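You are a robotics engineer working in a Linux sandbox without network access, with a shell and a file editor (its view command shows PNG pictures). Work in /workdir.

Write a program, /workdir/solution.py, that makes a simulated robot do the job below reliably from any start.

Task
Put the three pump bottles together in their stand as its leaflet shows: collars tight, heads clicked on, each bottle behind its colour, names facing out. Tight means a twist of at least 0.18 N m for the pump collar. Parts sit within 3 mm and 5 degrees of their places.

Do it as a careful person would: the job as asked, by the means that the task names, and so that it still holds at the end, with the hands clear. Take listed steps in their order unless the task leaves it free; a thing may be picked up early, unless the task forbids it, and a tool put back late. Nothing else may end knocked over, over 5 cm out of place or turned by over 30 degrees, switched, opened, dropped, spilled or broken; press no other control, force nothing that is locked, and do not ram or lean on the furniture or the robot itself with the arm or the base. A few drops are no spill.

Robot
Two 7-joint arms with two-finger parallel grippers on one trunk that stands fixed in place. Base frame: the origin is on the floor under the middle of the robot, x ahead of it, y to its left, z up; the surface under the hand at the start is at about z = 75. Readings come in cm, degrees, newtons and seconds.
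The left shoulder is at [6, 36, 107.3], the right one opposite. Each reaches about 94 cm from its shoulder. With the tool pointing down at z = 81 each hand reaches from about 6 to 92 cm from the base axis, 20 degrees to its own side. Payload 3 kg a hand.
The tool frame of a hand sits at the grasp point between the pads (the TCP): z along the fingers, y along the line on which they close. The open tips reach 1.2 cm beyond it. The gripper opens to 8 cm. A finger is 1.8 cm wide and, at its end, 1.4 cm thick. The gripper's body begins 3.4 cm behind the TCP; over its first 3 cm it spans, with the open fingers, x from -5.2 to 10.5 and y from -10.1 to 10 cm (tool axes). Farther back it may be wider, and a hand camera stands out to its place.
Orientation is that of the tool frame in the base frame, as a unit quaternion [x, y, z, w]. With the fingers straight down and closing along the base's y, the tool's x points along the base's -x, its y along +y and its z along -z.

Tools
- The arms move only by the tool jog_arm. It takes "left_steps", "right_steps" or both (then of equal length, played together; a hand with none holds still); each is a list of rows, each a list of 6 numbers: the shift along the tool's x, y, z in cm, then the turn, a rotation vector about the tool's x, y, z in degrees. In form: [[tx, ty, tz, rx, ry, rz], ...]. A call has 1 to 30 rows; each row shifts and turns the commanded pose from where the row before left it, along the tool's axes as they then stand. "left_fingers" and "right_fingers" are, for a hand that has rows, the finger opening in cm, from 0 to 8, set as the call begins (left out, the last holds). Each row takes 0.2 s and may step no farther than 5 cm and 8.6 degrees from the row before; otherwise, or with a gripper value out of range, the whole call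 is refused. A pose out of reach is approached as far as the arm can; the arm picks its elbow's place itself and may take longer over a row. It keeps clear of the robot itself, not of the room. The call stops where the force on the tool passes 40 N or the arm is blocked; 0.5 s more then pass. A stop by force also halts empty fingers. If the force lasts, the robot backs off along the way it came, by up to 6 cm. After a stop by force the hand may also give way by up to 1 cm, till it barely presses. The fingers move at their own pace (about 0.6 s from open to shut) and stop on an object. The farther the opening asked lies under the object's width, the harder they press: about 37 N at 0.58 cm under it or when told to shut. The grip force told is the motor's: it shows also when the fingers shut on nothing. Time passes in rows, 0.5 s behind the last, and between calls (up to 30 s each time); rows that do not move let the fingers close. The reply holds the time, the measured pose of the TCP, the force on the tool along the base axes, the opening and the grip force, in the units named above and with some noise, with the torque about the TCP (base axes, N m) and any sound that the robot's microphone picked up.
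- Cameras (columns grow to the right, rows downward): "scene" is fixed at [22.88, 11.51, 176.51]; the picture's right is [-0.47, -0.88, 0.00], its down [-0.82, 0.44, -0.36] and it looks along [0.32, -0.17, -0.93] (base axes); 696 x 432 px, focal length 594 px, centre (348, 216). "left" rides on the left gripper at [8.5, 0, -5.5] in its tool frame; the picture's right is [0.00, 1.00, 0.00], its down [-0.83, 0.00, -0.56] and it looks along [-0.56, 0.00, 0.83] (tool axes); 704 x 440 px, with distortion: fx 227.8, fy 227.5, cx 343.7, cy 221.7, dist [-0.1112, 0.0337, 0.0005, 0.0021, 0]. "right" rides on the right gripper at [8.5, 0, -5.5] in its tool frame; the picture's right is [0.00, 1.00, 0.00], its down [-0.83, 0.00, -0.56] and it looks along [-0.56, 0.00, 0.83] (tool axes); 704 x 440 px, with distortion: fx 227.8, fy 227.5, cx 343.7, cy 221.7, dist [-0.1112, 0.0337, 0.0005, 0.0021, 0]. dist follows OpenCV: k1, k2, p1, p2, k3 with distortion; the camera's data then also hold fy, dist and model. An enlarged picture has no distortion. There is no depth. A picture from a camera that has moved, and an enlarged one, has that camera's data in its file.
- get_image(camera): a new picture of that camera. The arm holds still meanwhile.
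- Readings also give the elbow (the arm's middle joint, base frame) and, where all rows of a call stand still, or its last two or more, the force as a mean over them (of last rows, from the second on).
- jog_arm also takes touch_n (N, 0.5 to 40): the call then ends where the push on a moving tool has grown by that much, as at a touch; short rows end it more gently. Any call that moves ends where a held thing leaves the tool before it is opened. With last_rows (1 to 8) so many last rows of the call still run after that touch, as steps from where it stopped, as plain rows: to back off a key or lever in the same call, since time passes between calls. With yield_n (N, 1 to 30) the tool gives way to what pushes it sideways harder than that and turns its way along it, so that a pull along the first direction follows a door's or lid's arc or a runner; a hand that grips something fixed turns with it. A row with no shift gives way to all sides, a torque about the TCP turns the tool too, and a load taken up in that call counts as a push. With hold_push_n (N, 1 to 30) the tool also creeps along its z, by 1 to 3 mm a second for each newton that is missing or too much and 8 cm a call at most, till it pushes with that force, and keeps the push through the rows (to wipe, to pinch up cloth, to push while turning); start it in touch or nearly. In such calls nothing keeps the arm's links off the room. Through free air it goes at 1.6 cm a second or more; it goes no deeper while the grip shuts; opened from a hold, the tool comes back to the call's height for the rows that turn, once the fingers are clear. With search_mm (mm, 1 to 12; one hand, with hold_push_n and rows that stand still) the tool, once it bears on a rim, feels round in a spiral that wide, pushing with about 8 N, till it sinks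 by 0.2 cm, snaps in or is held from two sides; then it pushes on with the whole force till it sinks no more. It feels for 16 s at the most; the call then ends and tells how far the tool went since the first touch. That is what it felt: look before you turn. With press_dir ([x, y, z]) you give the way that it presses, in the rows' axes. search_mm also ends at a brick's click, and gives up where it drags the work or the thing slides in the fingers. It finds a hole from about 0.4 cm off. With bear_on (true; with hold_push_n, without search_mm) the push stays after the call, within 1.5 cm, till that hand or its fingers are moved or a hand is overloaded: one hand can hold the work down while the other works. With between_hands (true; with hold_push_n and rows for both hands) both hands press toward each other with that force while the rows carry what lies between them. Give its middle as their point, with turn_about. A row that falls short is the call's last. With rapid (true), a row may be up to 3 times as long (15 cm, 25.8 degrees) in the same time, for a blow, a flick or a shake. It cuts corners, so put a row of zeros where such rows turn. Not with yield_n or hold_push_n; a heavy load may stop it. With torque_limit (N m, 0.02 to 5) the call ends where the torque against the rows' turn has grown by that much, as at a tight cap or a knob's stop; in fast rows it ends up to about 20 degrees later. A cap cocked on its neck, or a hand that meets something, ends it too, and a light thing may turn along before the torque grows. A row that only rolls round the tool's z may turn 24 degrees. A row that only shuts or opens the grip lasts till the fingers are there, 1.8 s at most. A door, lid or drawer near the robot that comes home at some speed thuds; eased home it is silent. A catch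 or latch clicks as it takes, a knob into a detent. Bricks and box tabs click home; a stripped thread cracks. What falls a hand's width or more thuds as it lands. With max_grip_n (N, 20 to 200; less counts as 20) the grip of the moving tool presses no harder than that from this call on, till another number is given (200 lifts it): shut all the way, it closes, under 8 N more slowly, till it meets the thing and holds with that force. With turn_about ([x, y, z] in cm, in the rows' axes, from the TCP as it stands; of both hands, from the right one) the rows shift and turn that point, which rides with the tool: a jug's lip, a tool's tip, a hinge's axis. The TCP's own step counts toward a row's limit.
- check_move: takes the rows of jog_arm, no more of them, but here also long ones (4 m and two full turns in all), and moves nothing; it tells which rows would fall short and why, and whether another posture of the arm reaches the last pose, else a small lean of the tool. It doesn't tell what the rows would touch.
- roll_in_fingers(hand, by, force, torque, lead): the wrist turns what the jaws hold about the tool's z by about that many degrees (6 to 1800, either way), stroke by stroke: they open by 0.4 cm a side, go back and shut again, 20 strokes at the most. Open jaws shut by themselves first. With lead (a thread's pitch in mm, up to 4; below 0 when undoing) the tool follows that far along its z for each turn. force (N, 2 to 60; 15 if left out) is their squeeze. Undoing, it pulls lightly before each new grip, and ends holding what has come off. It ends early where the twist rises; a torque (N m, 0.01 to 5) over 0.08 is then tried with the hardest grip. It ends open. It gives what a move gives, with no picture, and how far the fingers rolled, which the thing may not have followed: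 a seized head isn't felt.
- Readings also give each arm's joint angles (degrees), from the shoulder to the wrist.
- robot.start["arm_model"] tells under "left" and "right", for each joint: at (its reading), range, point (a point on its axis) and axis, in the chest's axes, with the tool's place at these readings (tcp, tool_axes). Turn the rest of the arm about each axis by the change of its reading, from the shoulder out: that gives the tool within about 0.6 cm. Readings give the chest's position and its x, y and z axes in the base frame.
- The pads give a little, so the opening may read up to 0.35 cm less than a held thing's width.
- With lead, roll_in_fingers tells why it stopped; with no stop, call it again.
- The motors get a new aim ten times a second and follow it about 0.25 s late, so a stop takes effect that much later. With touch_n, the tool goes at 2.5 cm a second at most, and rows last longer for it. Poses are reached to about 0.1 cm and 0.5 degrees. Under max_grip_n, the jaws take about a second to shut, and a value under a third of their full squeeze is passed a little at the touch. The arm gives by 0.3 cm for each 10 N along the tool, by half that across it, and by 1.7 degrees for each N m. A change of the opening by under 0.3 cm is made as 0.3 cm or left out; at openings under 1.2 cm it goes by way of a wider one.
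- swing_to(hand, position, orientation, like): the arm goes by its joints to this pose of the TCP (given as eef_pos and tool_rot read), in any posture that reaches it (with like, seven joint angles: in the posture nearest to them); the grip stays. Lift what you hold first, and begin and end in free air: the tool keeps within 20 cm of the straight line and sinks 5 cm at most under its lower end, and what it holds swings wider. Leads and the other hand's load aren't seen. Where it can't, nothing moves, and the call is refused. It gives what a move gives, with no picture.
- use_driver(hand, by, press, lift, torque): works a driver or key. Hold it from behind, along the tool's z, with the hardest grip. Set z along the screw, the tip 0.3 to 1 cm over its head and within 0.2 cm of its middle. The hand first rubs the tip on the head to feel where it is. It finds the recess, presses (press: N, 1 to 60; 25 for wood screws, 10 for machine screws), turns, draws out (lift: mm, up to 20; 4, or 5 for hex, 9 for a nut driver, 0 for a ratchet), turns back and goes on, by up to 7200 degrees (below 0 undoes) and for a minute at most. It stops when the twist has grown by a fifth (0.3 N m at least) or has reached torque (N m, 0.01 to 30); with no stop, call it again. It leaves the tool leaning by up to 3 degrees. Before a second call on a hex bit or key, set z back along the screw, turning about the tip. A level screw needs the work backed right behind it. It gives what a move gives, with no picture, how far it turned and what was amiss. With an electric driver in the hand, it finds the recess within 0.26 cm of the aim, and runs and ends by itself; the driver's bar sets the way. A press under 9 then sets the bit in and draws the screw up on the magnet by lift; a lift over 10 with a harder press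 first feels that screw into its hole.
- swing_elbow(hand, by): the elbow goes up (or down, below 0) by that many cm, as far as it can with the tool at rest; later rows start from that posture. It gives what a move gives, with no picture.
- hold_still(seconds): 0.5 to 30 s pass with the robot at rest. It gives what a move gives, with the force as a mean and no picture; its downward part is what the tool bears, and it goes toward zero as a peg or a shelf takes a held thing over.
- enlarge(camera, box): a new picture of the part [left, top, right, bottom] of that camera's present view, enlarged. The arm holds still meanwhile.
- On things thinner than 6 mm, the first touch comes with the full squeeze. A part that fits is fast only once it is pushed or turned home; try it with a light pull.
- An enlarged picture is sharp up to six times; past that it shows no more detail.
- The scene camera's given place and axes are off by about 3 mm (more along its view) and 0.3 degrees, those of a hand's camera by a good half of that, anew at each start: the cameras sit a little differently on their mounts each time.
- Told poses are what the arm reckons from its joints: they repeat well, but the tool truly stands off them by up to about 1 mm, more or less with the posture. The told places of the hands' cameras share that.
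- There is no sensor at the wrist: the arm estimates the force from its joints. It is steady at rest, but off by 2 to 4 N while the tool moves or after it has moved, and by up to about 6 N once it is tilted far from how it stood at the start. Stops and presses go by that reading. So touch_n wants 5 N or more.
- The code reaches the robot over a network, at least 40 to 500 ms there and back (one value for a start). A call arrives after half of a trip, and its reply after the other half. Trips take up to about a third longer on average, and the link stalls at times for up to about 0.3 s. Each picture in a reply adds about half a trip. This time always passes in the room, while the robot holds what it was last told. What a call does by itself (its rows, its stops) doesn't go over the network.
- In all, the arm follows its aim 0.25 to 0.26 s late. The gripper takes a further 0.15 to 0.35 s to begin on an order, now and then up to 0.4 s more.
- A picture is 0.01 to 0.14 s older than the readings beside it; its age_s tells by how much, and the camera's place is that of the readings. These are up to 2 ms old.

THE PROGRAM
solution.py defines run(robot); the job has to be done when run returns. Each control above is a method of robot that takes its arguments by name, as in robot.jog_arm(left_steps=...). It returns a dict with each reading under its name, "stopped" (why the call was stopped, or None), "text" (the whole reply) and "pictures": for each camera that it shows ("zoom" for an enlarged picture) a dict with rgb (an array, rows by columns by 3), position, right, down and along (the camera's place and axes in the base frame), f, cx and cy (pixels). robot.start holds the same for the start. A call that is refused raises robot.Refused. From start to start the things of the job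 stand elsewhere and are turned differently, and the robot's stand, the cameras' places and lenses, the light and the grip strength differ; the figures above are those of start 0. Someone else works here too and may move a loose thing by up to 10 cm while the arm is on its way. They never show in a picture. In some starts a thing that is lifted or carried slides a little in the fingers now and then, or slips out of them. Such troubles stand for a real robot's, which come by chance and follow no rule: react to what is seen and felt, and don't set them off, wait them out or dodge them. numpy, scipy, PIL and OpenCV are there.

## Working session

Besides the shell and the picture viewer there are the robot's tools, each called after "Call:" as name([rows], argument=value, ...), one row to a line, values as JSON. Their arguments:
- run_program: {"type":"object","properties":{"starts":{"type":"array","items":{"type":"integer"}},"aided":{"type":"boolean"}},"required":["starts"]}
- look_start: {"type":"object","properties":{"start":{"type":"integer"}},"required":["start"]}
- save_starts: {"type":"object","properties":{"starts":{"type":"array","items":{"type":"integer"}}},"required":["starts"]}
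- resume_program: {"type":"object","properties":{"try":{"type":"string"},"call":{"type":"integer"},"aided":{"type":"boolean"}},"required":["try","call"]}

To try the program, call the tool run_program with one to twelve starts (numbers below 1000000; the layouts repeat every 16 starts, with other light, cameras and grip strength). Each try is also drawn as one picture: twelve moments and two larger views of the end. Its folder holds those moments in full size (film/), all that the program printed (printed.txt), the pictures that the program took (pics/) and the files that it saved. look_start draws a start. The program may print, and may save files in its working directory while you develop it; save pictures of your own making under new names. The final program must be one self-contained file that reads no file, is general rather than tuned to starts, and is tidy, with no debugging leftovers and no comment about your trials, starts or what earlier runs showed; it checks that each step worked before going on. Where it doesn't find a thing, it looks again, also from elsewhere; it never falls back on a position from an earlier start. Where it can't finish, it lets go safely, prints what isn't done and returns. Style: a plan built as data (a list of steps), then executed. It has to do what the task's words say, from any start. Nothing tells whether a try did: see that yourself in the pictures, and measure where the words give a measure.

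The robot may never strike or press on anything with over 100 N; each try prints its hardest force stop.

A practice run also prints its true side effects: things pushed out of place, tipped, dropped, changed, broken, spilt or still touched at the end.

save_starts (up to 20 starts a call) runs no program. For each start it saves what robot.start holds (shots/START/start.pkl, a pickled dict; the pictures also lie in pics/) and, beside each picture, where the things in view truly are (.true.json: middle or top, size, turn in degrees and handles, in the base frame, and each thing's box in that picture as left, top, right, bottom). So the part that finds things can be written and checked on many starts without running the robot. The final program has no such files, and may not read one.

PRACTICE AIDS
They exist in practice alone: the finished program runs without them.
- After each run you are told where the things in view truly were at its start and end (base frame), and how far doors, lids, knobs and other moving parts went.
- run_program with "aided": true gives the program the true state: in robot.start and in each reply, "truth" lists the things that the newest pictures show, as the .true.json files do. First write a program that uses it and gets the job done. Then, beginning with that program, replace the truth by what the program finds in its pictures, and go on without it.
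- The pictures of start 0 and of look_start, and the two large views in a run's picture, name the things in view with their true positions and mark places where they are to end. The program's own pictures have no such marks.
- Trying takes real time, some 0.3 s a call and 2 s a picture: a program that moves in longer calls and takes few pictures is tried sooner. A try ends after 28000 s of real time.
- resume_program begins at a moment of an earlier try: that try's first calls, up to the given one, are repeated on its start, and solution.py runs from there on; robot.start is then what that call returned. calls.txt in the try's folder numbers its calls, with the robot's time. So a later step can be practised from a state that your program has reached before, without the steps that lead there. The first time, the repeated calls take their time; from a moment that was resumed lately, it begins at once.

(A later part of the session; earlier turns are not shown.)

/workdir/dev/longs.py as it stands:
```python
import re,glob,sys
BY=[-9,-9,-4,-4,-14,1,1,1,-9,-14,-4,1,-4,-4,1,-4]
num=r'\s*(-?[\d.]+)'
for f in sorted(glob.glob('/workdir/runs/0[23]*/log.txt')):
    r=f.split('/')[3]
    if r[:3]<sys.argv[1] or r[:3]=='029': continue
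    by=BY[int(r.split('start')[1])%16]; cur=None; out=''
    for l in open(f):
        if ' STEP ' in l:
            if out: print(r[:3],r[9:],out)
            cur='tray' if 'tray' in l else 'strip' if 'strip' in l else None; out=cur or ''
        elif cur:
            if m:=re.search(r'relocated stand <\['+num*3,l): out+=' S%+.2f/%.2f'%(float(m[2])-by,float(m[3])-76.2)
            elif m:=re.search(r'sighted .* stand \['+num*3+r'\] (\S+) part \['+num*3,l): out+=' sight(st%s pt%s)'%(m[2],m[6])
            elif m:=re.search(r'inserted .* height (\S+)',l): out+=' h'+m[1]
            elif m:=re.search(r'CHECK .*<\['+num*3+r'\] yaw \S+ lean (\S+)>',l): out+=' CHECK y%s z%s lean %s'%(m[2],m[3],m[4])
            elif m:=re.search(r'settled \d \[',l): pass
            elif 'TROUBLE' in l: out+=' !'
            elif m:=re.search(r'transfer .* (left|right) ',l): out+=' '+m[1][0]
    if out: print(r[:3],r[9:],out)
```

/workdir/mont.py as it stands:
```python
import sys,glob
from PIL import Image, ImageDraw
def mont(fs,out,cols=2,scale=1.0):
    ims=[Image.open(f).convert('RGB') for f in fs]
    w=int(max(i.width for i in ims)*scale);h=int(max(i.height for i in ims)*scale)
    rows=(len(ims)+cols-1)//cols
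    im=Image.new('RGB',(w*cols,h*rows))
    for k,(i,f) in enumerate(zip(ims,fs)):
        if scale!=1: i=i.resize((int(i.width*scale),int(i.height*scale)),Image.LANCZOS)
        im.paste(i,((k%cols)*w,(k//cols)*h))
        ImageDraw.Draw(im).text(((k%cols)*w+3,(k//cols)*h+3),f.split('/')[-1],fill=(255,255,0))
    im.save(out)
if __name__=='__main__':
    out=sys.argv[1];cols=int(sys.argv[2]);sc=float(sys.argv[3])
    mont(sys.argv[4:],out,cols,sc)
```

Call:
run_program(starts=[144,145,146,147,148,149,150,151,152,153,154,155])

```text
start 144: the program ran to its end; ended at 1536 s after 1126 calls; force stops 0; side effects: none; picture: runs/032_start144/film.png
truly, at the start (base frame, cm): refill bottle middle [66.0, 8.5, 82.4], turned -90.0 degrees; pump chamber middle [66.0, -26.5, 82.5], turned -90.0 degrees; pump spring middle [51.9, 2.8, 77.7], turned -165.0 degrees; pump piston middle [56.8, 5.5, 78.3], turned -48.0 degrees; refill bottle middle [66.0, 16.9, 82.4], turned -86.0 degrees; pump chamber middle [66.0, -34.0, 82.5], turned -90.0 degrees; pump spring middle [41.2, 20.8, 77.7], turned 23.0 degrees; pump piston middle [40.6, 17.7, 78.3], turned -146.0 degrees; refill bottle middle [65.5, 26.5, 82.4], turned -82.0 degrees; pump chamber middle [66.0, -41.5, 82.5], turned -90.0 degrees; pump spring middle [60.6, 16.4, 77.7], turned 20.0 degrees; pump piston middle [48.1, 5.2, 78.3], turned -31.0 degrees; drip tray middle [46.5, -10.5, 77.0], turned -54.0 degrees; name strip middle [43.5, 16.0, 77.6], turned -90.0 degrees; pump collar middle [57.0, -26.5, 77.6], turned -90.0 degrees; pump head middle [47.1, -26.5, 77.2], turned -90.0 degrees
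truly, at the end (base frame, cm): refill bottle middle [63.7, -1.7, 83.2], turned -90.0 degrees; pump chamber middle [63.8, -1.7, 84.3], turned -85.0 degrees; pump spring middle [63.6, -16.4, 87.9], turned -163.0 degrees; pump piston middle [63.7, -9.0, 91.5], turned -122.0 degrees; refill bottle middle [63.7, -9.0, 83.2], turned -90.0 degrees; pump chamber middle [63.6, -9.0, 84.3], turned -85.0 degrees; pump spring middle [63.8, -1.7, 87.9], turned 28.0 degrees; pump piston middle [63.8, -1.7, 91.5], turned -141.0 degrees; refill bottle middle [63.7, -16.4, 83.2], turned -90.0 degrees; pump spring middle [63.7, -8.9, 87.9], turned 25.0 degrees; pump piston middle [63.7, -16.4, 91.5], turned -31.0 degrees; drip tray middle [58.5, -9.1, 78.6], turned 90.0 degrees; name strip middle [56.0, -9.0, 79.2], turned -90.0 degrees; pump collar middle [63.7, -1.7, 89.6], turned -101.0 degrees; pump head middle [62.4, -1.7, 93.6], turned -90.0 degrees; pump collar middle [63.7, -9.0, 89.6], turned -99.0 degrees
All steps are done.

start 145: the program ran to its end; ended at 1712 s after 1198 calls; force stops 0; side effects: none; picture: runs/032_start145/film.png
truly, at the start (base frame, cm): refill bottle middle [76.0, 8.5, 82.4], turned -90.0 degrees; pump chamber middle [76.0, -26.5, 82.5], turned -90.0 degrees; pump spring middle [62.5, 14.3, 77.7], turned 2.0 degrees; pump piston middle [66.2, 26.8, 78.3], turned -59.0 degrees; refill bottle middle [76.0, 16.9, 82.4], turned -86.0 degrees; pump chamber middle [76.0, -34.0, 82.5], turned -90.0 degrees; pump spring middle [62.6, 18.4, 77.7], turned -52.0 degrees; pump piston middle [48.8, 22.5, 77.1], turned 159.0 degrees; refill bottle middle [76.0, 25.3, 82.4], turned -93.0 degrees; pump chamber middle [76.0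, -41.5, 82.5], turned -90.0 degrees; pump spring middle [69.7, 8.3, 77.7], turned -75.0 degrees; pump piston middle [57.1, 19.8, 78.3], turned 34.0 degrees; drip tray middle [54.1, -5.6, 77.0], turned -60.0 degrees; name strip middle [53.5, 16.0, 77.6], turned -90.0 degrees; pump collar middle [67.0, -26.5, 77.6], turned -90.0 degrees; pump head middle [57.1, -26.5, 77.2], turned -90.0 degrees
truly, at the end (base frame, cm): refill bottle middle [73.7, -1.6, 83.2], turned -90.0 degrees; pump chamber middle [73.7, -1.6, 84.3], turned -88.0 degrees; pump spring middle [73.6, -9.0, 87.9], turned 0.0 degrees; pump piston middle [73.7, -1.7, 91.5], turned -56.0 degrees; refill bottle middle [73.7, -9.0, 83.2], turned -89.0 degrees; pump chamber middle [73.7, -9.0, 84.3], turned -92.0 degrees; pump spring middle [73.8, -1.7, 87.9], turned -58.0 degrees; pump piston middle [73.8, -9.0, 91.5], turned 158.0 degrees; refill bottle middle [73.7, -16.4, 83.2], turned -90.0 degrees; pump chamber middle [73.7, -16.4, 84.3], turned -91.0 degrees; pump spring middle [73.6, -16.5, 87.9], turned -80.0 degrees; pump piston middle [73.7, -16.5, 91.5], turned 33.0 degrees; drip tray middle [68.5, -9.1, 78.6], turned -90.0 degrees; name strip middle [66.0, -8.9, 79.2], turned -90.0 degrees; pump collar middle [73.7, -1.6, 89.6], turned -98.0 degrees; pump head middle [72.4, -1.7, 93.6], turned -90.0 degrees
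All steps are done.

start 146: the program ran to its end; ended at 1624 s after 1125 calls; force stops 0; side effects: none; picture: runs/032_start146/film.png
truly, at the start (base frame, cm): refill bottle middle [61.0, 13.5, 82.4], turned -90.0 degrees; pump chamber middle [61.0, -21.5, 82.5], turned -90.0 degrees; pump spring middle [41.4, 16.6, 77.7], turned -12.0 degrees; pump piston middle [41.1, 26.8, 78.3], turned 110.0 degrees; refill bottle middle [61.0, 21.9, 82.4], turned -86.0 degrees; pump chamber middle [61.0, -29.0, 82.5], turned -90.0 degrees; pump spring middle [52.2, 34.6, 77.7], turned 128.0 degrees; pump piston middle [36.4, 0.7, 78.3], turned -17.0 degrees; refill bottle middle [61.0, 30.3, 82.4], turned -93.0 degrees; pump chamber middle [61.0, -36.5, 82.5], turned -90.0 degrees; pump spring middle [40.1, 35.1, 77.7], turned -55.0 degrees; pump piston middle [53.8, 13.3, 78.3], turned 70.0 degrees; drip tray middle [42.3, -1.3, 77.0], turned 98.0 degrees; name strip middle [38.5, 21.0, 77.6], turned -90.0 degrees; pump collar middle [51.8, -23.3, 77.6], turned -93.0 degrees; pump head middle [42.1, -21.5, 77.2], turned -90.0 degrees
truly, at the end (base frame, cm): refill bottle middle [58.7, 3.3, 83.2], turned -90.0 degrees; pump chamber middle [58.7, 3.4, 84.3], turned -91.0 degrees; pump spring middle [58.5, -11.5, 87.9], turned 3.0 degrees; pump piston middle [58.7, 3.4, 91.5], turned 108.0 degrees; refill bottle middle [58.7, -4.0, 83.2], turned -90.0 degrees; pump chamber middle [58.6, -4.0, 84.3], turned -96.0 degrees; pump spring middle [58.6, -4.0, 87.9], turned 122.0 degrees; pump piston middle [58.6, -11.5, 91.5], turned -7.0 degrees; refill bottle middle [58.6, -11.4, 83.2], turned -89.0 degrees; pump chamber middle [58.6,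 -11.5, 84.3], turned -82.0 degrees; pump spring middle [58.8, 3.4, 87.9], turned -57.0 degrees; pump piston middle [58.7, -4.0, 91.5], turned 78.0 degrees; drip tray middle [53.4, -4.1, 78.6], turned 90.0 degrees; name strip middle [51.0, -4.0, 79.2], turned -90.0 degrees; pump collar middle [58.7, 3.3, 89.6], turned -136.0 degrees; pump head middle [57.4, 3.4, 93.7], turned -90.0 degrees
All steps are done.

start 147: the program ran to its end; ended at 1740 s after 1142 calls; force stops 0; side effects: none; picture: runs/032_start147/film.png
truly, at the start (base frame, cm): refill bottle middle [66.0, 13.5, 82.4], turned -90.0 degrees; pump chamber middle [66.0, -21.5, 82.5], turned -90.0 degrees; pump spring middle [56.3, 35.4, 77.7], turned -175.0 degrees; pump piston middle [50.6, 9.5, 78.3], turned 105.0 degrees; refill bottle middle [66.0, 21.9, 82.4], turned -86.0 degrees; pump chamber middle [66.0, -29.0, 82.5], turned -90.0 degrees; pump spring middle [39.9, 9.1, 77.7], turned -2.0 degrees; pump piston middle [60.1, 25.3, 78.3], turned 126.0 degrees; refill bottle middle [66.0, 30.3, 82.4], turned -93.0 degrees; pump chamber middle [66.0, -36.5, 82.5], turned -90.0 degrees; pump spring middle [53.7, 29.3, 77.7], turned -38.0 degrees; pump piston middle [38.5, 14.8, 77.1], turned -13.0 degrees; drip tray middle [44.0, -5.6, 77.0], turned -50.0 degrees; name strip middle [43.5, 21.0, 77.6], turned -90.0 degrees; pump collar middle [57.0, -21.5, 77.6], turned -90.0 degrees; pump head middle [47.1, -21.5, 77.2], turned -90.0 degrees
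truly, at the end (base frame, cm): refill bottle middle [63.7, 3.4, 83.2], turned -90.0 degrees; pump chamber middle [63.7, 3.3, 84.3], turned -90.0 degrees; pump spring middle [63.7, 3.3, 87.9], turned -177.0 degrees; pump piston middle [63.7, -11.4, 91.5], turned 111.0 degrees; refill bottle middle [63.7, -4.0, 83.2], turned -90.0 degrees; pump chamber middle [63.7, -4.0, 84.3], turned -86.0 degrees; pump spring middle [63.7, -11.5, 87.9], turned 4.0 degrees; pump piston middle [63.7, 3.3, 91.5], turned 125.0 degrees; refill bottle middle [63.7, -11.4, 83.2], turned -90.0 degrees; pump spring middle [63.7, -4.0, 87.9], turned -34.0 degrees; pump piston middle [63.7, -4.0, 91.5], turned -13.0 degrees; drip tray middle [58.4, -4.1, 78.6], turned 90.0 degrees; name strip middle [56.0, -4.0, 79.2], turned -90.0 degrees; pump collar middle [63.7, 3.4, 89.6], turned -116.0 degrees; pump head middle [62.3, 3.3, 93.7], turned -90.0 degrees; pump collar middle [63.7, -4.0, 89.6], turned -99.0 degrees
click on the head (right): neither hand can take the head
All steps are done.

start 148: the program ran to its end; ended at 1900 s after 1223 calls; force stops 0; side effects: none; picture: runs/032_start148/film.png
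truly, at the start (base frame, cm): refill bottle middle [76.0, 3.5, 82.4], turned -90.0 degrees; pump chamber middle [76.0, -31.5, 82.5], turned -90.0 degrees; pump spring middle [59.7, -12.5, 77.7], turned 164.0 degrees; pump piston middle [55.6, -25.4, 78.3], turned 140.0 degrees; refill bottle middle [76.0, 11.9, 82.4], turned -86.0 degrees; pump chamber middle [76.0, -39.0, 82.5], turned -90.0 degrees; pump spring middle [67.6, 16.9, 77.7], turned -114.0 degrees; pump piston middle [65.9, 25.8, 78.3], turned 122.0 degrees; refill bottle middle [76.0, 20.3, 82.4], turned -93.0 degrees; pump chamber middle [76.0, -46.5, 82.5], turned -90.0 degrees; pump spring middle [50.7, -4.8, 77.7], turned -32.0 degrees; pump piston middle [60.2, -0.6, 78.3], turned -98.0 degrees; drip tray middle [50.2, -19.3, 77.0], turned -91.0 degrees; name strip middle [53.5, 11.0, 77.6], turned -90.0 degrees; pump collar middle [67.0, -31.5, 77.6], turned -90.0 degrees; pump head middle [57.1, -31.5, 77.2], turned -90.0 degrees
truly, at the end (base frame, cm): refill bottle middle [73.7, -6.5, 83.2], turned -90.0 degrees; pump chamber middle [73.7, -6.5, 84.3], turned -96.0 degrees; pump spring middle [73.8, -21.4, 87.9], turned 161.0 degrees; pump piston middle [73.8, -21.4, 91.5], turned 139.0 degrees; refill bottle middle [73.7, -14.0, 83.2], turned -90.0 degrees; pump chamber middle [73.7, -14.0, 84.3], turned -78.0 degrees; pump spring middle [73.7, -6.6, 87.9], turned -67.0 degrees; pump piston middle [73.7, -6.5, 91.5], turned 114.0 degrees; refill bottle middle [73.7, -21.4, 83.2], turned -91.0 degrees; pump chamber middle [73.8, -21.4, 84.3], turned -92.0 degrees; pump spring middle [73.7, -13.9, 87.9], turned -21.0 degrees; pump piston middle [73.7, -14.0, 91.5], turned -98.0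 degrees; drip tray middle [68.5, -14.1, 78.6], turned -90.0 degrees; name strip middle [66.0, -14.0, 79.2], turned -90.0 degrees; pump collar middle [73.7, -6.5, 89.6], turned -126.0 degrees; pump head middle [72.3, -6.5, 93.7], turned -90.0 degrees
put in the amber bottle: the right arm stopped: stopped in row 4 (right hand): the held thing left the tool; the commanded pose is now the measured one
put in the amber bottle: the left arm stopped: stopped in row 3 (left hand): the held thing left the tool; the commanded pose is now the measured one
All steps are done.

start 149: the program ran to its end; ended at 1828 s after 1189 calls; force stops 0; side effects: none; picture: runs/032_start149/film.png
truly, at the start (base frame, cm): refill bottle middle [61.0, 18.5, 82.4], turned -90.0 degrees; pump chamber middle [61.0, -16.5, 82.5], turned -90.0 degrees; pump spring middle [45.3, -2.0, 77.7], turned 24.0 degrees; pump piston middle [52.9, 28.0, 78.3], turned -66.0 degrees; refill bottle middle [61.0, 26.9, 82.4], turned -86.0 degrees; pump chamber middle [61.0, -24.0, 82.5], turned -90.0 degrees; pump spring middle [35.1, 9.2, 77.7], turned -136.0 degrees; pump piston middle [48.3, 37.5, 78.3], turned 13.0 degrees; refill bottle middle [59.7, 35.7, 82.4], turned -77.0 degrees; pump chamber middle [61.0, -31.5, 82.5], turned -90.0 degrees; pump spring middle [45.1, 37.6, 77.7], turned 168.0 degrees; pump piston middle [54.4, 18.6, 78.3], turned -4.0 degrees; drip tray middle [35.2, -3.3, 77.0], turned -95.0 degrees; name strip middle [38.5, 26.0, 77.6], turned -90.0 degrees; pump collar middle [51.1, -16.4, 77.6], turned -36.0 degrees; pump head middle [42.1, -16.5, 77.2], turned -90.0 degrees
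truly, at the end (base frame, cm): refill bottle middle [58.6, 8.3, 83.2], turned -90.0 degrees; pump chamber middle [58.6, 8.3, 84.3], turned -90.0 degrees; pump spring middle [58.7, -6.5, 87.9], turned 12.0 degrees; pump piston middle [58.7, 0.9, 91.5], turned -64.0 degrees; refill bottle middle [58.7, 0.9, 83.2], turned -90.0 degrees; pump piston middle [58.6, 8.3, 91.5], turned 12.0 degrees; refill bottle middle [58.7, -6.4, 83.2], turned -90.0 degrees; pump spring middle [58.6, 8.3, 87.9], turned 167.0 degrees; pump piston middle [58.6, -6.4, 91.5], turned 12.0 degrees; drip tray middle [53.5, 0.9, 78.6], turned -90.0 degrees; name strip middle [51.0, 1.0, 79.2], turned -90.0 degrees; pump collar middle [58.6, 8.3, 89.6], turned -43.0 degrees; pump head middle [57.3, 8.4, 93.6], turned -90.0 degrees; pump collar middle [58.7, 0.9, 89.6], turned -98.0 degrees; pump head middle [57.3, 0.9, 93.6], turned -90.0 degrees; pump collar middle [58.7, -6.4, 89.6], turned 19.0 degrees
All steps are done.

start 150: the program ran to its end; ended at 1598 s after 1249 calls; force stops 0; side effects: none; picture: runs/032_start150/film.png
truly, at the start (base frame, cm): refill bottle middle [76.0, 18.5, 82.4], turned -90.0 degrees; pump chamber middle [76.0, -16.5, 82.5], turned -90.0 degrees; pump spring middle [61.6, 13.8, 77.7], turned -60.0 degrees; pump piston middle [68.7, 44.2, 75.6], turned -25.0 degrees; refill bottle middle [76.0, 26.9, 82.4], turned -86.0 degrees; pump chamber middle [76.0, -24.0, 82.5], turned -90.0 degrees; pump spring middle [52.4, 0.3, 77.7], turned -175.0 degrees; pump piston middle [48.5, 14.6, 77.1], turned 1.0 degrees; refill bottle middle [76.0, 35.3, 82.4], turned -93.0 degrees; pump chamber middle [76.0, -31.5, 82.5], turned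 -90.0 degrees; pump spring middle [64.5, 39.9, 77.7], turned -99.0 degrees; pump piston middle [64.7, 27.2, 78.3], turned -143.0 degrees; drip tray middle [56.0, 1.0, 77.0], turned -90.0 degrees; name strip middle [53.5, 26.0, 77.6], turned -90.0 degrees; pump collar middle [67.0, -16.5, 77.6], turned -90.0 degrees; pump head middle [57.1, -16.5, 77.2], turned -90.0 degrees
truly, at the end (base frame, cm): refill bottle middle [73.7, 8.4, 83.2], turned -90.0 degrees; pump chamber middle [73.7, 8.4, 84.3], turned -88.0 degrees; pump spring middle [73.7, 1.0, 87.9], turned -13.0 degrees; pump piston middle [73.8, 8.4, 91.5], turned -68.0 degrees; refill bottle middle [73.6, 1.0, 83.2], turned -89.0 degrees; pump chamber middle [73.6, 1.0, 84.3], turned -88.0 degrees; pump spring middle [73.8, -6.3, 87.9], turned -173.0 degrees; pump piston middle [73.7, -6.3, 91.5], turned 1.0 degrees; refill bottle middle [73.7, -6.4, 83.2], turned -90.0 degrees; pump chamber middle [73.7, -6.4, 84.3], turned -91.0 degrees; pump spring middle [73.8, 8.4, 87.9], turned -97.0 degrees; pump piston middle [73.7, 1.0, 91.5], turned -140.0 degrees; drip tray middle [68.4, 0.9, 78.6], turned -90.0 degrees; name strip middle [66.0, 1.1, 79.2], turned -90.0 degrees; pump collar middle [73.7, 8.4, 89.6], turned -171.0 degrees; pump head middle [72.4, 8.3, 93.6], turned -89.0 degrees
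All steps are done.

start 151: the program ran to its end; ended at 1460 s after 1141 calls; force stops 0; side effects: none; picture: runs/032_start151/film.png
truly, at the start (base frame, cm): refill bottle middle [61.0, 18.5, 82.4], turned -90.0 degrees; pump chamber middle [61.0, -16.5, 82.5], turned -90.0 degrees; pump spring middle [43.5, 12.1, 77.7], turned 3.0 degrees; pump piston middle [36.7, -12.6, 78.3], turned 24.0 degrees; refill bottle middle [61.0, 26.9, 82.4], turned -86.0 degrees; pump chamber middle [61.0, -24.0, 82.5], turned -90.0 degrees; pump spring middle [36.2, 29.0, 77.7], turned -73.0 degrees; pump piston middle [53.9, 32.8, 78.3], turned -123.0 degrees; refill bottle middle [61.0, 35.3, 82.4], turned -93.0 degrees; pump chamber middle [61.0, -31.5, 82.5], turned -90.0 degrees; pump spring middle [55.2, 41.9, 76.5], turned 6.0 degrees; pump piston middle [39.0, 40.5, 78.3], turned 5.0 degrees; drip tray middle [39.2, -0.4, 77.0], turned -104.0 degrees; name strip middle [38.5, 26.0, 77.6], turned -90.0 degrees; pump collar middle [52.0, -16.5, 77.6], turned -90.0 degrees; pump head middle [43.0, -17.0, 77.2], turned 83.0 degrees
truly, at the end (base frame, cm): refill bottle middle [58.8, 8.3, 83.2], turned -90.0 degrees; pump chamber middle [58.8, 8.3, 84.3], turned -90.0 degrees; pump spring middle [58.6, -6.5, 87.9], turned -30.0 degrees; pump piston middle [58.6, -6.4, 91.5], turned 82.0 degrees; refill bottle middle [58.6, 1.0, 83.2], turned -90.0 degrees; pump chamber middle [58.6, 1.0, 84.3], turned -97.0 degrees; pump spring middle [58.6, 0.9, 87.9], turned -75.0 degrees; pump piston middle [58.6, 0.9, 91.5], turned -132.0 degrees; refill bottle middle [58.7, -6.4, 83.2], turned -90.0 degrees; pump chamber middle [58.6, -6.5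, 84.3], turned -93.0 degrees; pump spring middle [58.7, 8.3, 87.9], turned -7.0 degrees; pump piston middle [58.8, 8.3, 91.5], turned 5.0 degrees; drip tray middle [53.4, 0.9, 78.6], turned -90.0 degrees; name strip middle [51.0, 1.0, 79.2], turned -90.0 degrees; pump collar middle [58.8, 8.3, 89.6], turned -113.0 degrees; pump head middle [57.5, 8.3, 93.7], turned -90.0 degrees
click on the head (left): the head is not where it was
All steps are done.

start 152: the program ran to its end; ended at 1726 s after 1229 calls; force stops 0; side effects: none; picture: runs/032_start152/film.png
truly, at the start (base frame, cm): refill bottle middle [71.0, 8.5, 82.4], turned -90.0 degrees; pump chamber middle [71.0, -26.5, 82.5], turned -90.0 degrees; pump spring middle [52.2, -12.5, 77.7], turned -170.0 degrees; pump piston middle [75.2, -4.9, 78.3], turned 146.0 degrees; refill bottle middle [71.0, 16.9, 82.4], turned -86.0 degrees; pump chamber middle [71.0, -34.0, 82.5], turned -90.0 degrees; pump spring middle [45.6, -5.3, 77.7], turned 37.0 degrees; pump piston middle [44.9, 16.7, 78.3], turned 88.0 degrees; refill bottle middle [71.0, 25.3, 82.4], turned -93.0 degrees; pump chamber middle [71.0, -41.5, 82.5], turned -90.0 degrees; pump spring middle [63.9, 27.8, 77.7], turned 42.0 degrees; pump piston middle [51.5, 22.4, 78.3], turned 129.0 degrees; drip tray middle [56.3, -13.0, 77.0], turned -86.0 degrees; name strip middle [48.5, 16.0, 77.6], turned -90.0 degrees; pump collar middle [62.0, -26.5, 77.6], turned -90.0 degrees; pump head middle [52.1, -26.5, 77.2], turned -90.0 degrees
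truly, at the end (base frame, cm): refill bottle middle [68.7, -1.6, 83.2], turned -90.0 degrees; pump chamber middle [68.7, -1.5, 84.3], turned -92.0 degrees; pump spring middle [68.5, -16.4, 87.9], turned -173.0 degrees; pump piston middle [68.6, -16.4, 91.5], turned 167.0 degrees; refill bottle middle [68.7, -8.9, 83.2], turned -90.0 degrees; pump chamber middle [68.7, -9.0, 84.3], turned -96.0 degrees; pump spring middle [68.6, -9.0, 87.9], turned 32.0 degrees; pump piston middle [68.7, -9.0, 91.5], turned 79.0 degrees; refill bottle middle [68.7, -16.4, 83.2], turned -90.0 degrees; pump chamber middle [68.6, -16.4, 84.3], turned -88.0 degrees; pump spring middle [68.7, -1.4, 87.9], turned 39.0 degrees; pump piston middle [68.7, -1.6, 91.5], turned 126.0 degrees; drip tray middle [63.5, -9.1, 78.6], turned -90.0 degrees; name strip middle [61.0, -9.0, 79.2], turned -90.0 degrees; pump collar middle [68.7, -1.6, 89.6], turned -98.0 degrees; pump head middle [67.4, -1.6, 93.7], turned -90.0 degrees
tighten the collar (left): the collar is not where it was
All steps are done.

start 153: the program ran to its end; ended at 1874 s after 1239 calls; force stops 0; side effects: none; picture: runs/032_start153/film.png
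truly, at the start (base frame, cm): refill bottle middle [66.0, 3.5, 82.4], turned -90.0 degrees; pump chamber middle [66.0, -31.5, 82.5], turned -90.0 degrees; pump spring middle [60.6, 11.8, 77.7], turned 10.0 degrees; pump piston middle [52.3, -20.7, 78.3], turned 130.0 degrees; refill bottle middle [66.0, 11.9, 82.4], turned -86.0 degrees; pump chamber middle [66.0, -39.0, 82.5], turned -90.0 degrees; pump spring middle [46.4, 26.5, 76.6], turned -32.0 degrees; pump piston middle [56.7, 8.7, 78.3], turned -166.0 degrees; refill bottle middle [66.0, 20.3, 82.4], turned -93.0 degrees; pump chamber middle [66.0, -46.5, 82.5], turned -90.0 degrees; pump spring middle [46.6, 14.5, 77.7], turned -153.0 degrees; pump piston middle [58.7, 24.6, 78.3], turned -74.0 degrees; drip tray middle [43.9, -18.1, 77.0], turned 113.0 degrees; name strip middle [43.5, 11.0, 77.6], turned -90.0 degrees; pump collar middle [57.0, -31.5, 77.6], turned -90.0 degrees; pump head middle [47.1, -31.5, 77.2], turned -90.0 degrees
truly, at the end (base frame, cm): refill bottle middle [63.7, -6.5, 83.2], turned -90.0 degrees; pump spring middle [63.8, -13.9, 87.9], turned 16.0 degrees; pump piston middle [63.6, -21.3, 91.5], turned 126.0 degrees; refill bottle middle [63.7, -14.0, 83.2], turned -90.0 degrees; pump spring middle [63.6, -21.4, 87.9], turned -161.0 degrees; pump piston middle [63.7, -14.0, 91.5], turned -160.0 degrees; refill bottle middle [63.6, -21.3, 83.2], turned -90.0 degrees; pump spring middle [63.6, -6.4, 87.9], turned -147.0 degrees; pump piston middle [63.7, -6.5, 91.5], turned -76.0 degrees; drip tray middle [58.4, -13.9, 78.6], turned 90.0 degrees; name strip middle [56.0, -13.9, 79.2], turned -90.0 degrees; pump collar middle [63.7, -6.5, 89.6], turned -99.0 degrees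; pump head middle [62.3, -6.5, 93.6], turned -90.0 degrees; pump collar middle [63.7, -14.0, 89.6], turned -97.0 degrees; pump head middle [62.4, -14.0, 93.7], turned -90.0 degrees; pump collar middle [63.6, -21.3, 89.6], turned 46.0 degrees
put in the spring (left): the spring would not go in
All steps are done.

start 154: the program ran to its end; ended at 1405 s after 1130 calls; force stops 0; side effects: none; picture: runs/032_start154/film.png
truly, at the start (base frame, cm): refill bottle middle [56.0, 13.5, 82.4], turned -90.0 degrees; pump chamber middle [56.0, -21.5, 82.5], turned -90.0 degrees; pump spring middle [30.0, -2.8, 77.7], turned -59.0 degrees; pump piston middle [42.4, 2.3, 78.3], turned 74.0 degrees; refill bottle middle [56.0, 21.9, 82.4], turned -86.0 degrees; pump chamber middle [56.0, -29.0, 82.5], turned -90.0 degrees; pump spring middle [28.5, 6.2, 76.5], turned 129.0 degrees; pump piston middle [39.4, 7.1, 78.3], turned -103.0 degrees; refill bottle middle [56.0, 30.3, 82.4], turned -93.0 degrees; pump chamber middle [56.0, -36.5, 82.5], turned -90.0 degrees; pump spring middle [37.6, 22.3, 77.7], turned 112.0 degrees; pump piston middle [32.2, 2.3, 78.3], turned 174.0 degrees; drip tray middle [36.0, -4.0, 77.0], turned -90.0 degrees; name strip middle [33.5, 21.0, 77.6], turned -90.0 degrees; pump collar middle [48.5, -22.2, 77.6], turned -16.0 degrees; pump head middle [38.3, -22.2, 77.2], turned -116.0 degrees
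truly, at the end (base frame, cm): refill bottle middle [53.6, 3.4, 83.2], turned -90.0 degrees; pump piston middle [53.7, -4.0, 91.5], turned 80.0 degrees; refill bottle middle [53.6, -4.0, 83.2], turned -90.0 degrees; pump piston middle [53.7, 3.4, 91.5], turned -102.0 degrees; refill bottle middle [53.6, -11.4, 83.2], turned -90.0 degrees; pump piston middle [53.7, -11.3, 91.5], turned 172.0 degrees; drip tray middle [48.5, -3.9, 78.6], turned 90.0 degrees; name strip middle [46.0, -3.9, 79.2], turned -90.0 degrees; pump collar middle [53.6, 3.4, 89.6], turned -28.0 degrees; pump head middle [52.3, 3.4, 93.7], turned -90.0 degrees; pump collar middle [53.6, -4.0, 89.6], turned -100.0 degrees; pump head middle [52.3, -4.0, 93.7], turned -90.0 degrees; pump collar middle [53.6, -11.4, 89.6], turned 55.0 degrees; pump head middle [52.3, -11.3, 93.6], turned -90.0 degrees
All steps are done.

start 155: the program ran to its end; ended at 1470 s after 1121 calls; force stops 0; side effects: none; picture: runs/032_start155/film.png
truly, at the start (base frame, cm): refill bottle middle [56.0, 18.5, 82.4], turned -90.0 degrees; pump chamber middle [56.0, -16.5, 82.5], turned -90.0 degrees; pump spring middle [31.7, -4.1, 77.7], turned 21.0 degrees; pump piston middle [31.7, 11.0, 78.3], turned 134.0 degrees; refill bottle middle [56.0, 26.9, 82.4], turned -86.0 degrees; pump chamber middle [56.0, -24.0, 82.5], turned -90.0 degrees; pump spring middle [42.5, 34.4, 77.7], turned -64.0 degrees; pump piston middle [38.1, 22.8, 78.3], turned 135.0 degrees; refill bottle middle [56.0, 35.3, 82.4], turned -93.0 degrees; pump chamber middle [56.0, -31.5, 82.5], turned -90.0 degrees; pump spring middle [35.9, 15.2, 77.7], turned -95.0 degrees; pump piston middle [50.4, 29.4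, 78.3], turned 180.0 degrees; drip tray middle [38.6, 2.7, 77.0], turned 100.0 degrees; name strip middle [33.5, 26.0, 77.6], turned -90.0 degrees; pump collar middle [48.5, -16.3, 77.6], turned -99.0 degrees; pump head middle [37.1, -16.5, 77.2], turned -90.0 degrees
truly, at the end (base frame, cm): refill bottle middle [53.7, 8.4, 83.2], turned -90.0 degrees; pump chamber middle [53.7, 8.4, 84.3], turned -92.0 degrees; pump piston middle [53.7, -6.4, 91.5], turned 130.0 degrees; refill bottle middle [53.6, 1.0, 83.2], turned -90.0 degrees; pump spring middle [53.8, 8.4, 87.9], turned -65.0 degrees; pump piston middle [53.7, 1.1, 91.5], turned 135.0 degrees; refill bottle middle [53.7, -6.4, 83.2], turned -90.0 degrees; pump piston middle [53.7, 8.4, 91.5], turned 179.0 degrees; drip tray middle [48.5, 0.9, 78.6], turned 90.0 degrees; name strip middle [46.0, 0.9, 79.2], turned -90.0 degrees; pump collar middle [53.7, 8.4, 89.6], turned -108.0 degrees; pump head middle [52.4, 8.4, 93.7], turned -91.0 degrees; pump collar middle [53.6, 1.0, 89.6], turned -98.0 degrees; pump head middle [52.3, 1.1, 93.6], turned -90.0 degrees; pump collar middle [53.7, -6.4, 89.6], turned -99.0 degrees; pump head middle [52.4, -6.4, 93.6], turned -90.0 degrees
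All steps are done.
```

```bash
cd /workdir; for d in runs/032_start*; do echo "== $d"; grep -E "TROUBLE|stage |blockers|Traceback" $d/log.txt | cut -c1-200; done; ./py dev/longs.py 032 2>&1 | tail -40; ls runs/032_start144 | grep -v '^k' ; ls runs/032_start144/film
```

```text
== runs/032_start144
== runs/032_start145
[1039 p162 1504s] stage drip tray <[53.97 -5.5  76.22] yaw 30.3 lean 0.0> to <[51.98 -8.95 76.16] yaw 0.0 lean 0.0> right 3.50
== runs/032_start146
== runs/032_start147
[938 p154 1442s] blockers head []
[938 p154 1442s] TROUBLE click on the head (right) neither hand can take the head
== runs/032_start148
[45 p14 87s] TROUBLE put in the amber bottle the right arm stopped: stopped in row 4 (right hand): the held thing left the tool; the commanded pose is now the measured one
[76 p24 130s] TROUBLE put in the amber bottle the left arm stopped: stopped in row 3 (left hand): the held thing left the tool; the commanded pose is now the measured one
== runs/032_start149
== runs/032_start150
[652 p111 744s] stage collar <[ 67.03 -16.44  76.27] yaw 0.0 lean 0.0> to <[74.54 21.07 76.22] yaw 0.0 lean 0.0> left 3.50
== runs/032_start151
[836 p140 1105s] TROUBLE click on the head (left) the head is not where it was
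== runs/032_start152
[27 p12 31s] stage piston <[75.16 -4.92 76.27] yaw 0.0 lean 0.0> to <[46.94  1.02 76.25] yaw -0.1 lean 0.0> right 0.00
[670 p116 826s] TROUBLE tighten the collar (left) the collar is not where it was
== runs/032_start153
[326 p67 462s] TROUBLE put in the spring (left) the spring would not go in
== runs/032_start154
== runs/032_start155
032 144 tray r S+0.20/0.04 sight(st-0.33 pt0.19) h0.12 S+0.12/-0.05 CHECK y-0.19 z-0.15 lean 0.4
032 144 strip l S-0.18/0.08 sight(st0.17 pt0.05) h-0.02 S-0.20/0.04 CHECK y0.16 z-0.12 lean 0.2
032 145 tray r S+0.13/-0.04 h0.02 S+0.05/0.04 CHECK y-0.13 z-0.02 lean 1.1
032 145 strip l S-0.17/-0.02 sight(st0.16 pt-0.08) h0.01 S-0.15/0.00 CHECK y0.16 z-0.15 lean 0.7
032 146 tray r S+0.12/-0.02 sight(st-0.14 pt0.09) h0.01 S+0.03/0.03 CHECK y-0.12 z-0.13 lean 1.5
032 146 strip l S-0.19/0.03 h-0.09 S-0.09/-0.04 CHECK y0.14 z-0.11 lean 0.2
032 147 tray r S+0.15/-0.02 sight(st-0.21 pt0.02) h-0.00 S+0.05/0.01 CHECK y-0.13 z-0.06 lean 0.9
032 147 strip l S-0.16/0.03 sight(st0.13 pt0.06) h-0.08 S-0.12/0.00 CHECK y0.17 z-0.16 lean 0.3
032 148 tray r S+0.07/0.00 h-0.02 S-0.05/0.00 CHECK y-0.14 z-0.05 lean 0.9
032 148 strip l S-0.09/-0.03 sight(st-0.08 pt0.03) h-0.01 S-0.09/0.00 CHECK y0.11 z-0.04 lean 0.2
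032 149 tray l S+0.10/0.01 h0.72 S+0.07/0.00 h0.88 S+0.08/0.00 h0.88 S+0.09/0.04 h0.09 S-0.01/-0.07 CHECK y-0.13 z0.02 lean 1.7
032 149 strip l S-0.13/0.01 sight(st0.14 pt0.03) h-0.02 S-0.13/-0.01 CHECK y0.18 z-0.14 lean 0.3
032 150 tray r S+0.05/0.00 sight(st-0.1 pt-0.) h0.04 S+0.02/0.00 CHECK y-0.09 z-0.01 lean 0.7
032 150 strip l S-0.05/0.02 sight(st0.04 pt0.11) h-0.03 S-0.03/0.00
032 151 tray l S+0.18/-0.06 h-0.02 S+0.07/-0.09 CHECK y-0.13 z-0.06 lean 1.0
032 151 strip l S-0.10/-0.02 sight(st0.13 pt-0.) h-0.03 S-0.07/0.07 CHECK y0.12 z-0.11 lean 0.3
032 152 tray r S+0.04/0.02 sight(st-0.12 pt0.09) h0.10 S+0.00/-0.01 CHECK y-0.16 z-0.08 lean 1.2
032 152 strip l S-0.12/0.08 sight(st0.05 pt0.08) h-0.01 S-0.10/0.03 CHECK y0.12 z-0.14 lean 0.6
032 153 tray r S-0.12/0.06 h0.02 S-0.09/-0.03 CHECK y0.12 z-0.15 lean 0.7
032 153 strip l S-0.08/0.04 sight(st0.03 pt0.11) h0.31 S-0.10/0.07 sight(st0.05 pt-0.06) h0.07 S-0.07/0.02 CHECK y0.14 z-0.12 lean 0.2
032 154 tray r S-0.15/-0.02 h-0.02 S-0.11/-0.03 CHECK y0.16 z-0.14 lean 0.7
032 154 strip l S-0.12/0.04 sight(st0.11 pt0.01) h0.00 S-0.10/0.01 CHECK y0.19 z-0.17 lean 0.5
032 155 tray l S-0.01/0.05 h0.01 S-0.01/0.05 CHECK y-0.05 z-0.07 lean 1.2
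032 155 strip l S-0.02/0.07 h0.06 S+0.01/0.04 CHECK y-0.09 z-0.02 lean 0.4
calls.txt
cases.pkl
film
film.png
log.txt
pics
printed.txt
replies.pkl
solution.py
states.pkl
00_0s.png
01_70s.png
02_106s.png
03_164s.png
04_254s.png
05_352s.png
06_540s.png
07_701s.png
08_883s.png
09_1091s.png
10_1284s.png
11_1536s.png
```

```bash
cd /workdir; cat dev/checks.py; cat dev/ends.py; cat dev/slips.py; ./py dev/slips.py 032 2>&1 | tail -20
```

```text
import sys,re,glob,numpy as np,collections
D=collections.defaultdict(list)
for f in glob.glob(f'/workdir/runs/{sys.argv[1]}*/log.txt'):
    for l in open(f):
        m=re.search(r'CHECK (?:put in|tighten|click on) the (\w+ ?\w*?)(?: \(\w+\))? <\[(.*?)\] yaw \S+ lean (\S+)> spin (\S+)',l)
        if m: D[m[1].split()[-1]].append([*map(float,m[2].split()),float(m[3]),float(m[4])])
for k,v in D.items():
    v=np.array(v); lat=np.hypot(v[:,0],v[:,1])
    print(k,len(v),'lat',np.sort(lat)[-4:].round(2),'z',np.sort(v[:,2])[[0,1,len(v)//2,-2,-1]].round(2),'lean',np.sort(v[:,3])[-3:],'spin',np.sort(abs(v[:,4]))[-3:])
"""montage of the last picture that each run took of its finished stand"""
import sys,glob,cv2,numpy as np,re
ims=[]
for d in sorted(glob.glob(f'/workdir/runs/{sys.argv[1]}_*')):
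    im=cv2.imread(d+'/film.png'); h,w=im.shape[:2]; im=im[600:,:] if sys.argv[2]=='both' else im[600:,:640] if sys.argv[2]=='l' else im[600:,640:]
    im=cv2.resize(im,None,fx=0.66,fy=0.66,interpolation=cv2.INTER_AREA); cv2.putText(im,d.split('start')[1],(4,20),0,0.7,(0,255,255),2); ims.append(im)
while len(ims)%3: ims.append(ims[0]*0)
cv2.imwrite('/workdir/v/a.png',np.vstack([np.hstack(ims[i:i+3]) for i in range(0,len(ims),3)]))
import pickle,glob,sys,numpy as np
def replies(r):
    h=open(r+'/replies.pkl','rb')
    while True:
        try: yield pickle.load(h)
        except Exception: return
for r in sorted(sum((glob.glob(f'/workdir/runs/{p}*') for p in sys.argv[1:]),[])):
    R=list(replies(r)) if glob.glob(r+'/replies.pkl') else []
    for n,(name,kw,q) in enumerate(R):
        if 'left the tool' in (q.get('stopped') or ''):
            s='left' if 'left hand' in q['stopped'] else 'right'
            k=max(i for i in range(n) if R[i][1].get(s+'_fingers')==0.0)
            print(r[-12:],n,s,'t since grip %.1f'%(q['time_s']-R[k][2]['time_s']),'w/f before',[(R[i][2][s+'_grip_width'],R[i][2][s+'_finger_force']) for i in range(n-3,n+1) if s+'_grip_width' in R[i][2]],'rows',len(kw[s+'_steps']),'step %.1f'%np.linalg.norm(kw[s+'_steps'][0][:3]),q['stopped'][11:17], q['text'][-90:].replace('\n','|') if 'sound' in q['text'] else '')
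032_start148 45 right t since grip 3.5 w/f before [(2.64, 39.3), (2.64, 38.9), (0.0, 0.1)] rows 4 step 2.9 row 4  
032_start148 76 left t since grip 1.4 w/f before [(4.31, 0.0), (4.31, 0.1), (2.6, 38.8), (0.0, 27.4)] rows 3 step 0.8 row 3  
```

```bash
cd /workdir; ./py dev/ends.py 032 r; tail -12 runs/032_start150/log.txt | cut -c1-260; ./py dev/checks.py 032
```

```text
[1225 p185 1564s] sighted name strip stand [ 0.03  0.04 -0.06] 0.93 part [0.   0.11 0.  ] 0.28 0.94 
[1231 p185 1571s] settled 3 [-0.05 -0.05 -0.03] 0.30
[1232 p185 1574s] inserted name strip height -0.03 end 0.00 [-3.6 -2.4  3.5] 
[1235 p185 1576s] route left [[66.0, 16.3, 85.1]] 90
[1238 p186 1578s] route left [[66.0, 10.3, 83.6]] 90
[1242 p187 1581s] route left [[66.0, 10.3, 99.6], [63.0, 0.9, 99.6], [63.0, 0.9, 88.2]] 0
[1247 p188 1590s] relocated stand <[73.79  0.97 76.2 ] yaw 0.0 lean 0.1> moved [ 0.03  0.02 -0.02] 0 0.94 
[1247 p188 1590s] names -1.00 1.61
[1247 p188 1590s] relocated name strip <[66.04  1.03 77.7 ] yaw -0.1 lean 0.3> moved [-0.    0.06 -0.1 ] 0.75 0.98 
[1247 p188 1590s] CHECK put in the name strip <[-0.    0.06 -0.1 ] yaw -0.1 lean 0.4> spin -0.08 end -0.10
[1247 p188 1590s] route left [[63.0, 0.9, 92.2], [42.0, 52.0, 110.0]] 0
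[1249 p188 1598s] cpu 113.79
bottle 36 lat [0.12 0.12 0.12 0.27] z [-0.14 -0.12 -0.03  0.1   0.11] lean [1.  1.2 2.4] spin [0.93 1.79 1.8 ]
chamber 36 lat [0.12 0.13 0.15 0.16] z [-0.08 -0.06 -0.    0.03  0.03] lean [2.  2.  2.1] spin [0. 0. 0.]
spring 36 lat [0. 0. 0. 0.] z [0. 0. 0. 0. 0.] lean [0. 0. 0.] spin [0. 0. 0.]
piston 36 lat [0.09 0.12 0.12 0.13] z [-0.09 -0.07 -0.02  0.11  0.12] lean [1.4 1.5 2.1] spin [0. 0. 0.]
collar 36 lat [0.08 0.09 0.09 0.1 ] z [-0.18 -0.16 -0.08 -0.03 -0.02] lean [1. 1. 1.] spin [0.64 0.95 1.61]
head 36 lat [0.11 0.12 0.21 0.24] z [-0.07 -0.05  0.05  0.14  0.26] lean [0.9 0.9 1. ] spin [0.58 0.62 0.7 ]
tray 12 lat [0.15 0.17 0.17 0.21] z [-0.15 -0.15 -0.06 -0.01  0.02] lean [1.2 1.5 1.7] spin [0.26 0.28 0.29]
strip 12 lat [0.16 0.17 0.18 0.19] z [-0.17 -0.16 -0.12 -0.04 -0.02] lean [0.5 0.6 0.7] spin [0.09 0.15 0.17]
```

View /workdir/v/a.png

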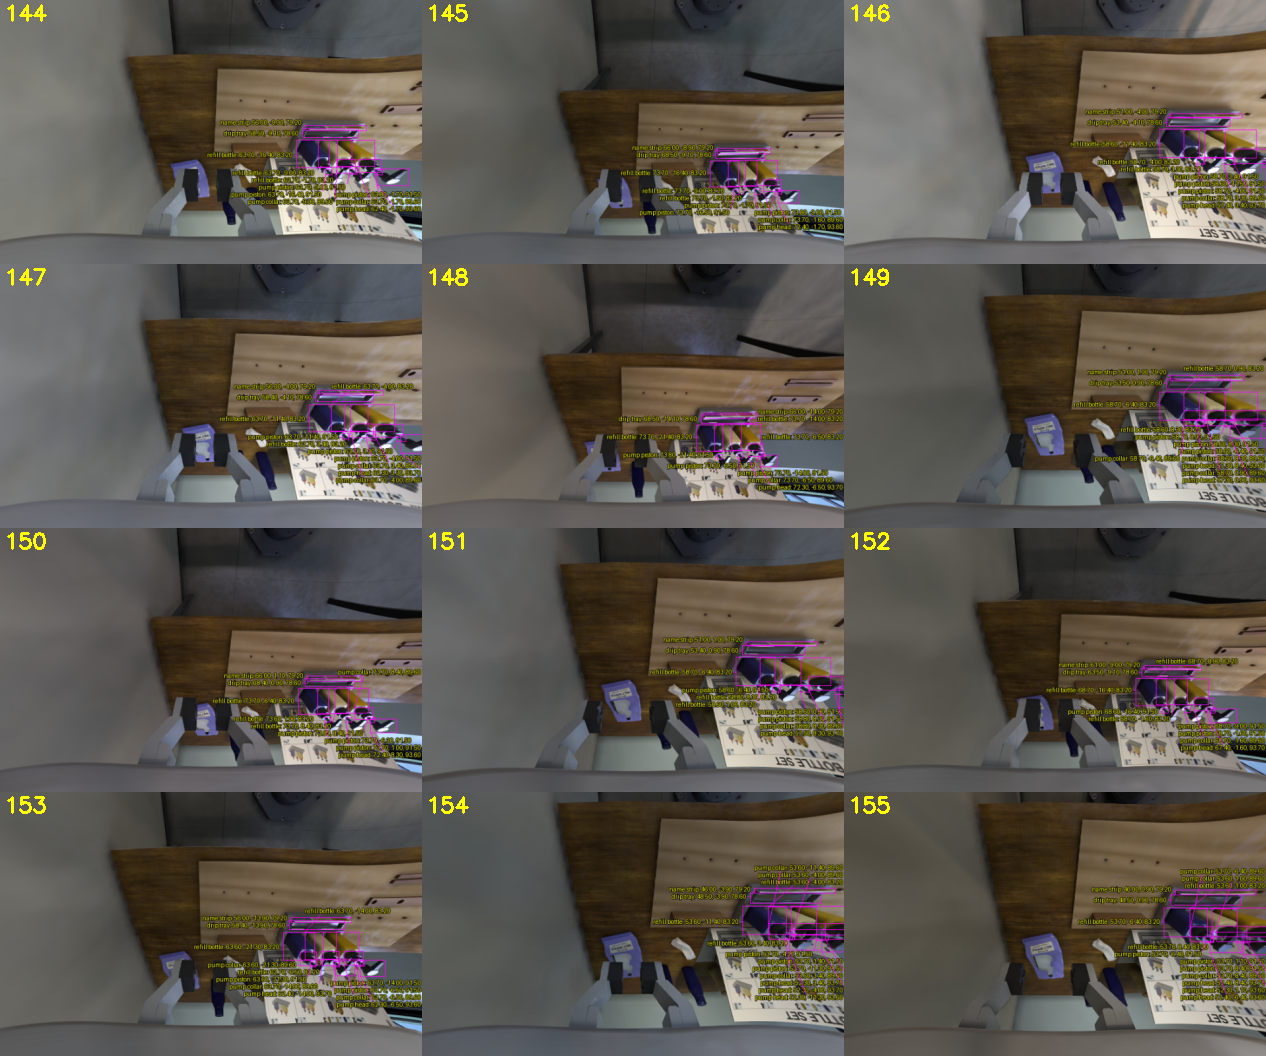

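```bash
cd /workdir; ls runs/032_start144/pics | tail -4; python3 mont.py v/a.png 3 0.6 $(for d in runs/032_start*; do echo $d/film/11_*; done); python3 -c "
import cv2;print(cv2.imread('/workdir/runs/032_start144/film.png').shape, cv2.imread('/workdir/v/a.png').shape)"
```

```text
979_zoom.json
979_zoom.png
980_zoom.json
980_zoom.png
(1000, 1280, 3) (960, 1152, 3)
```

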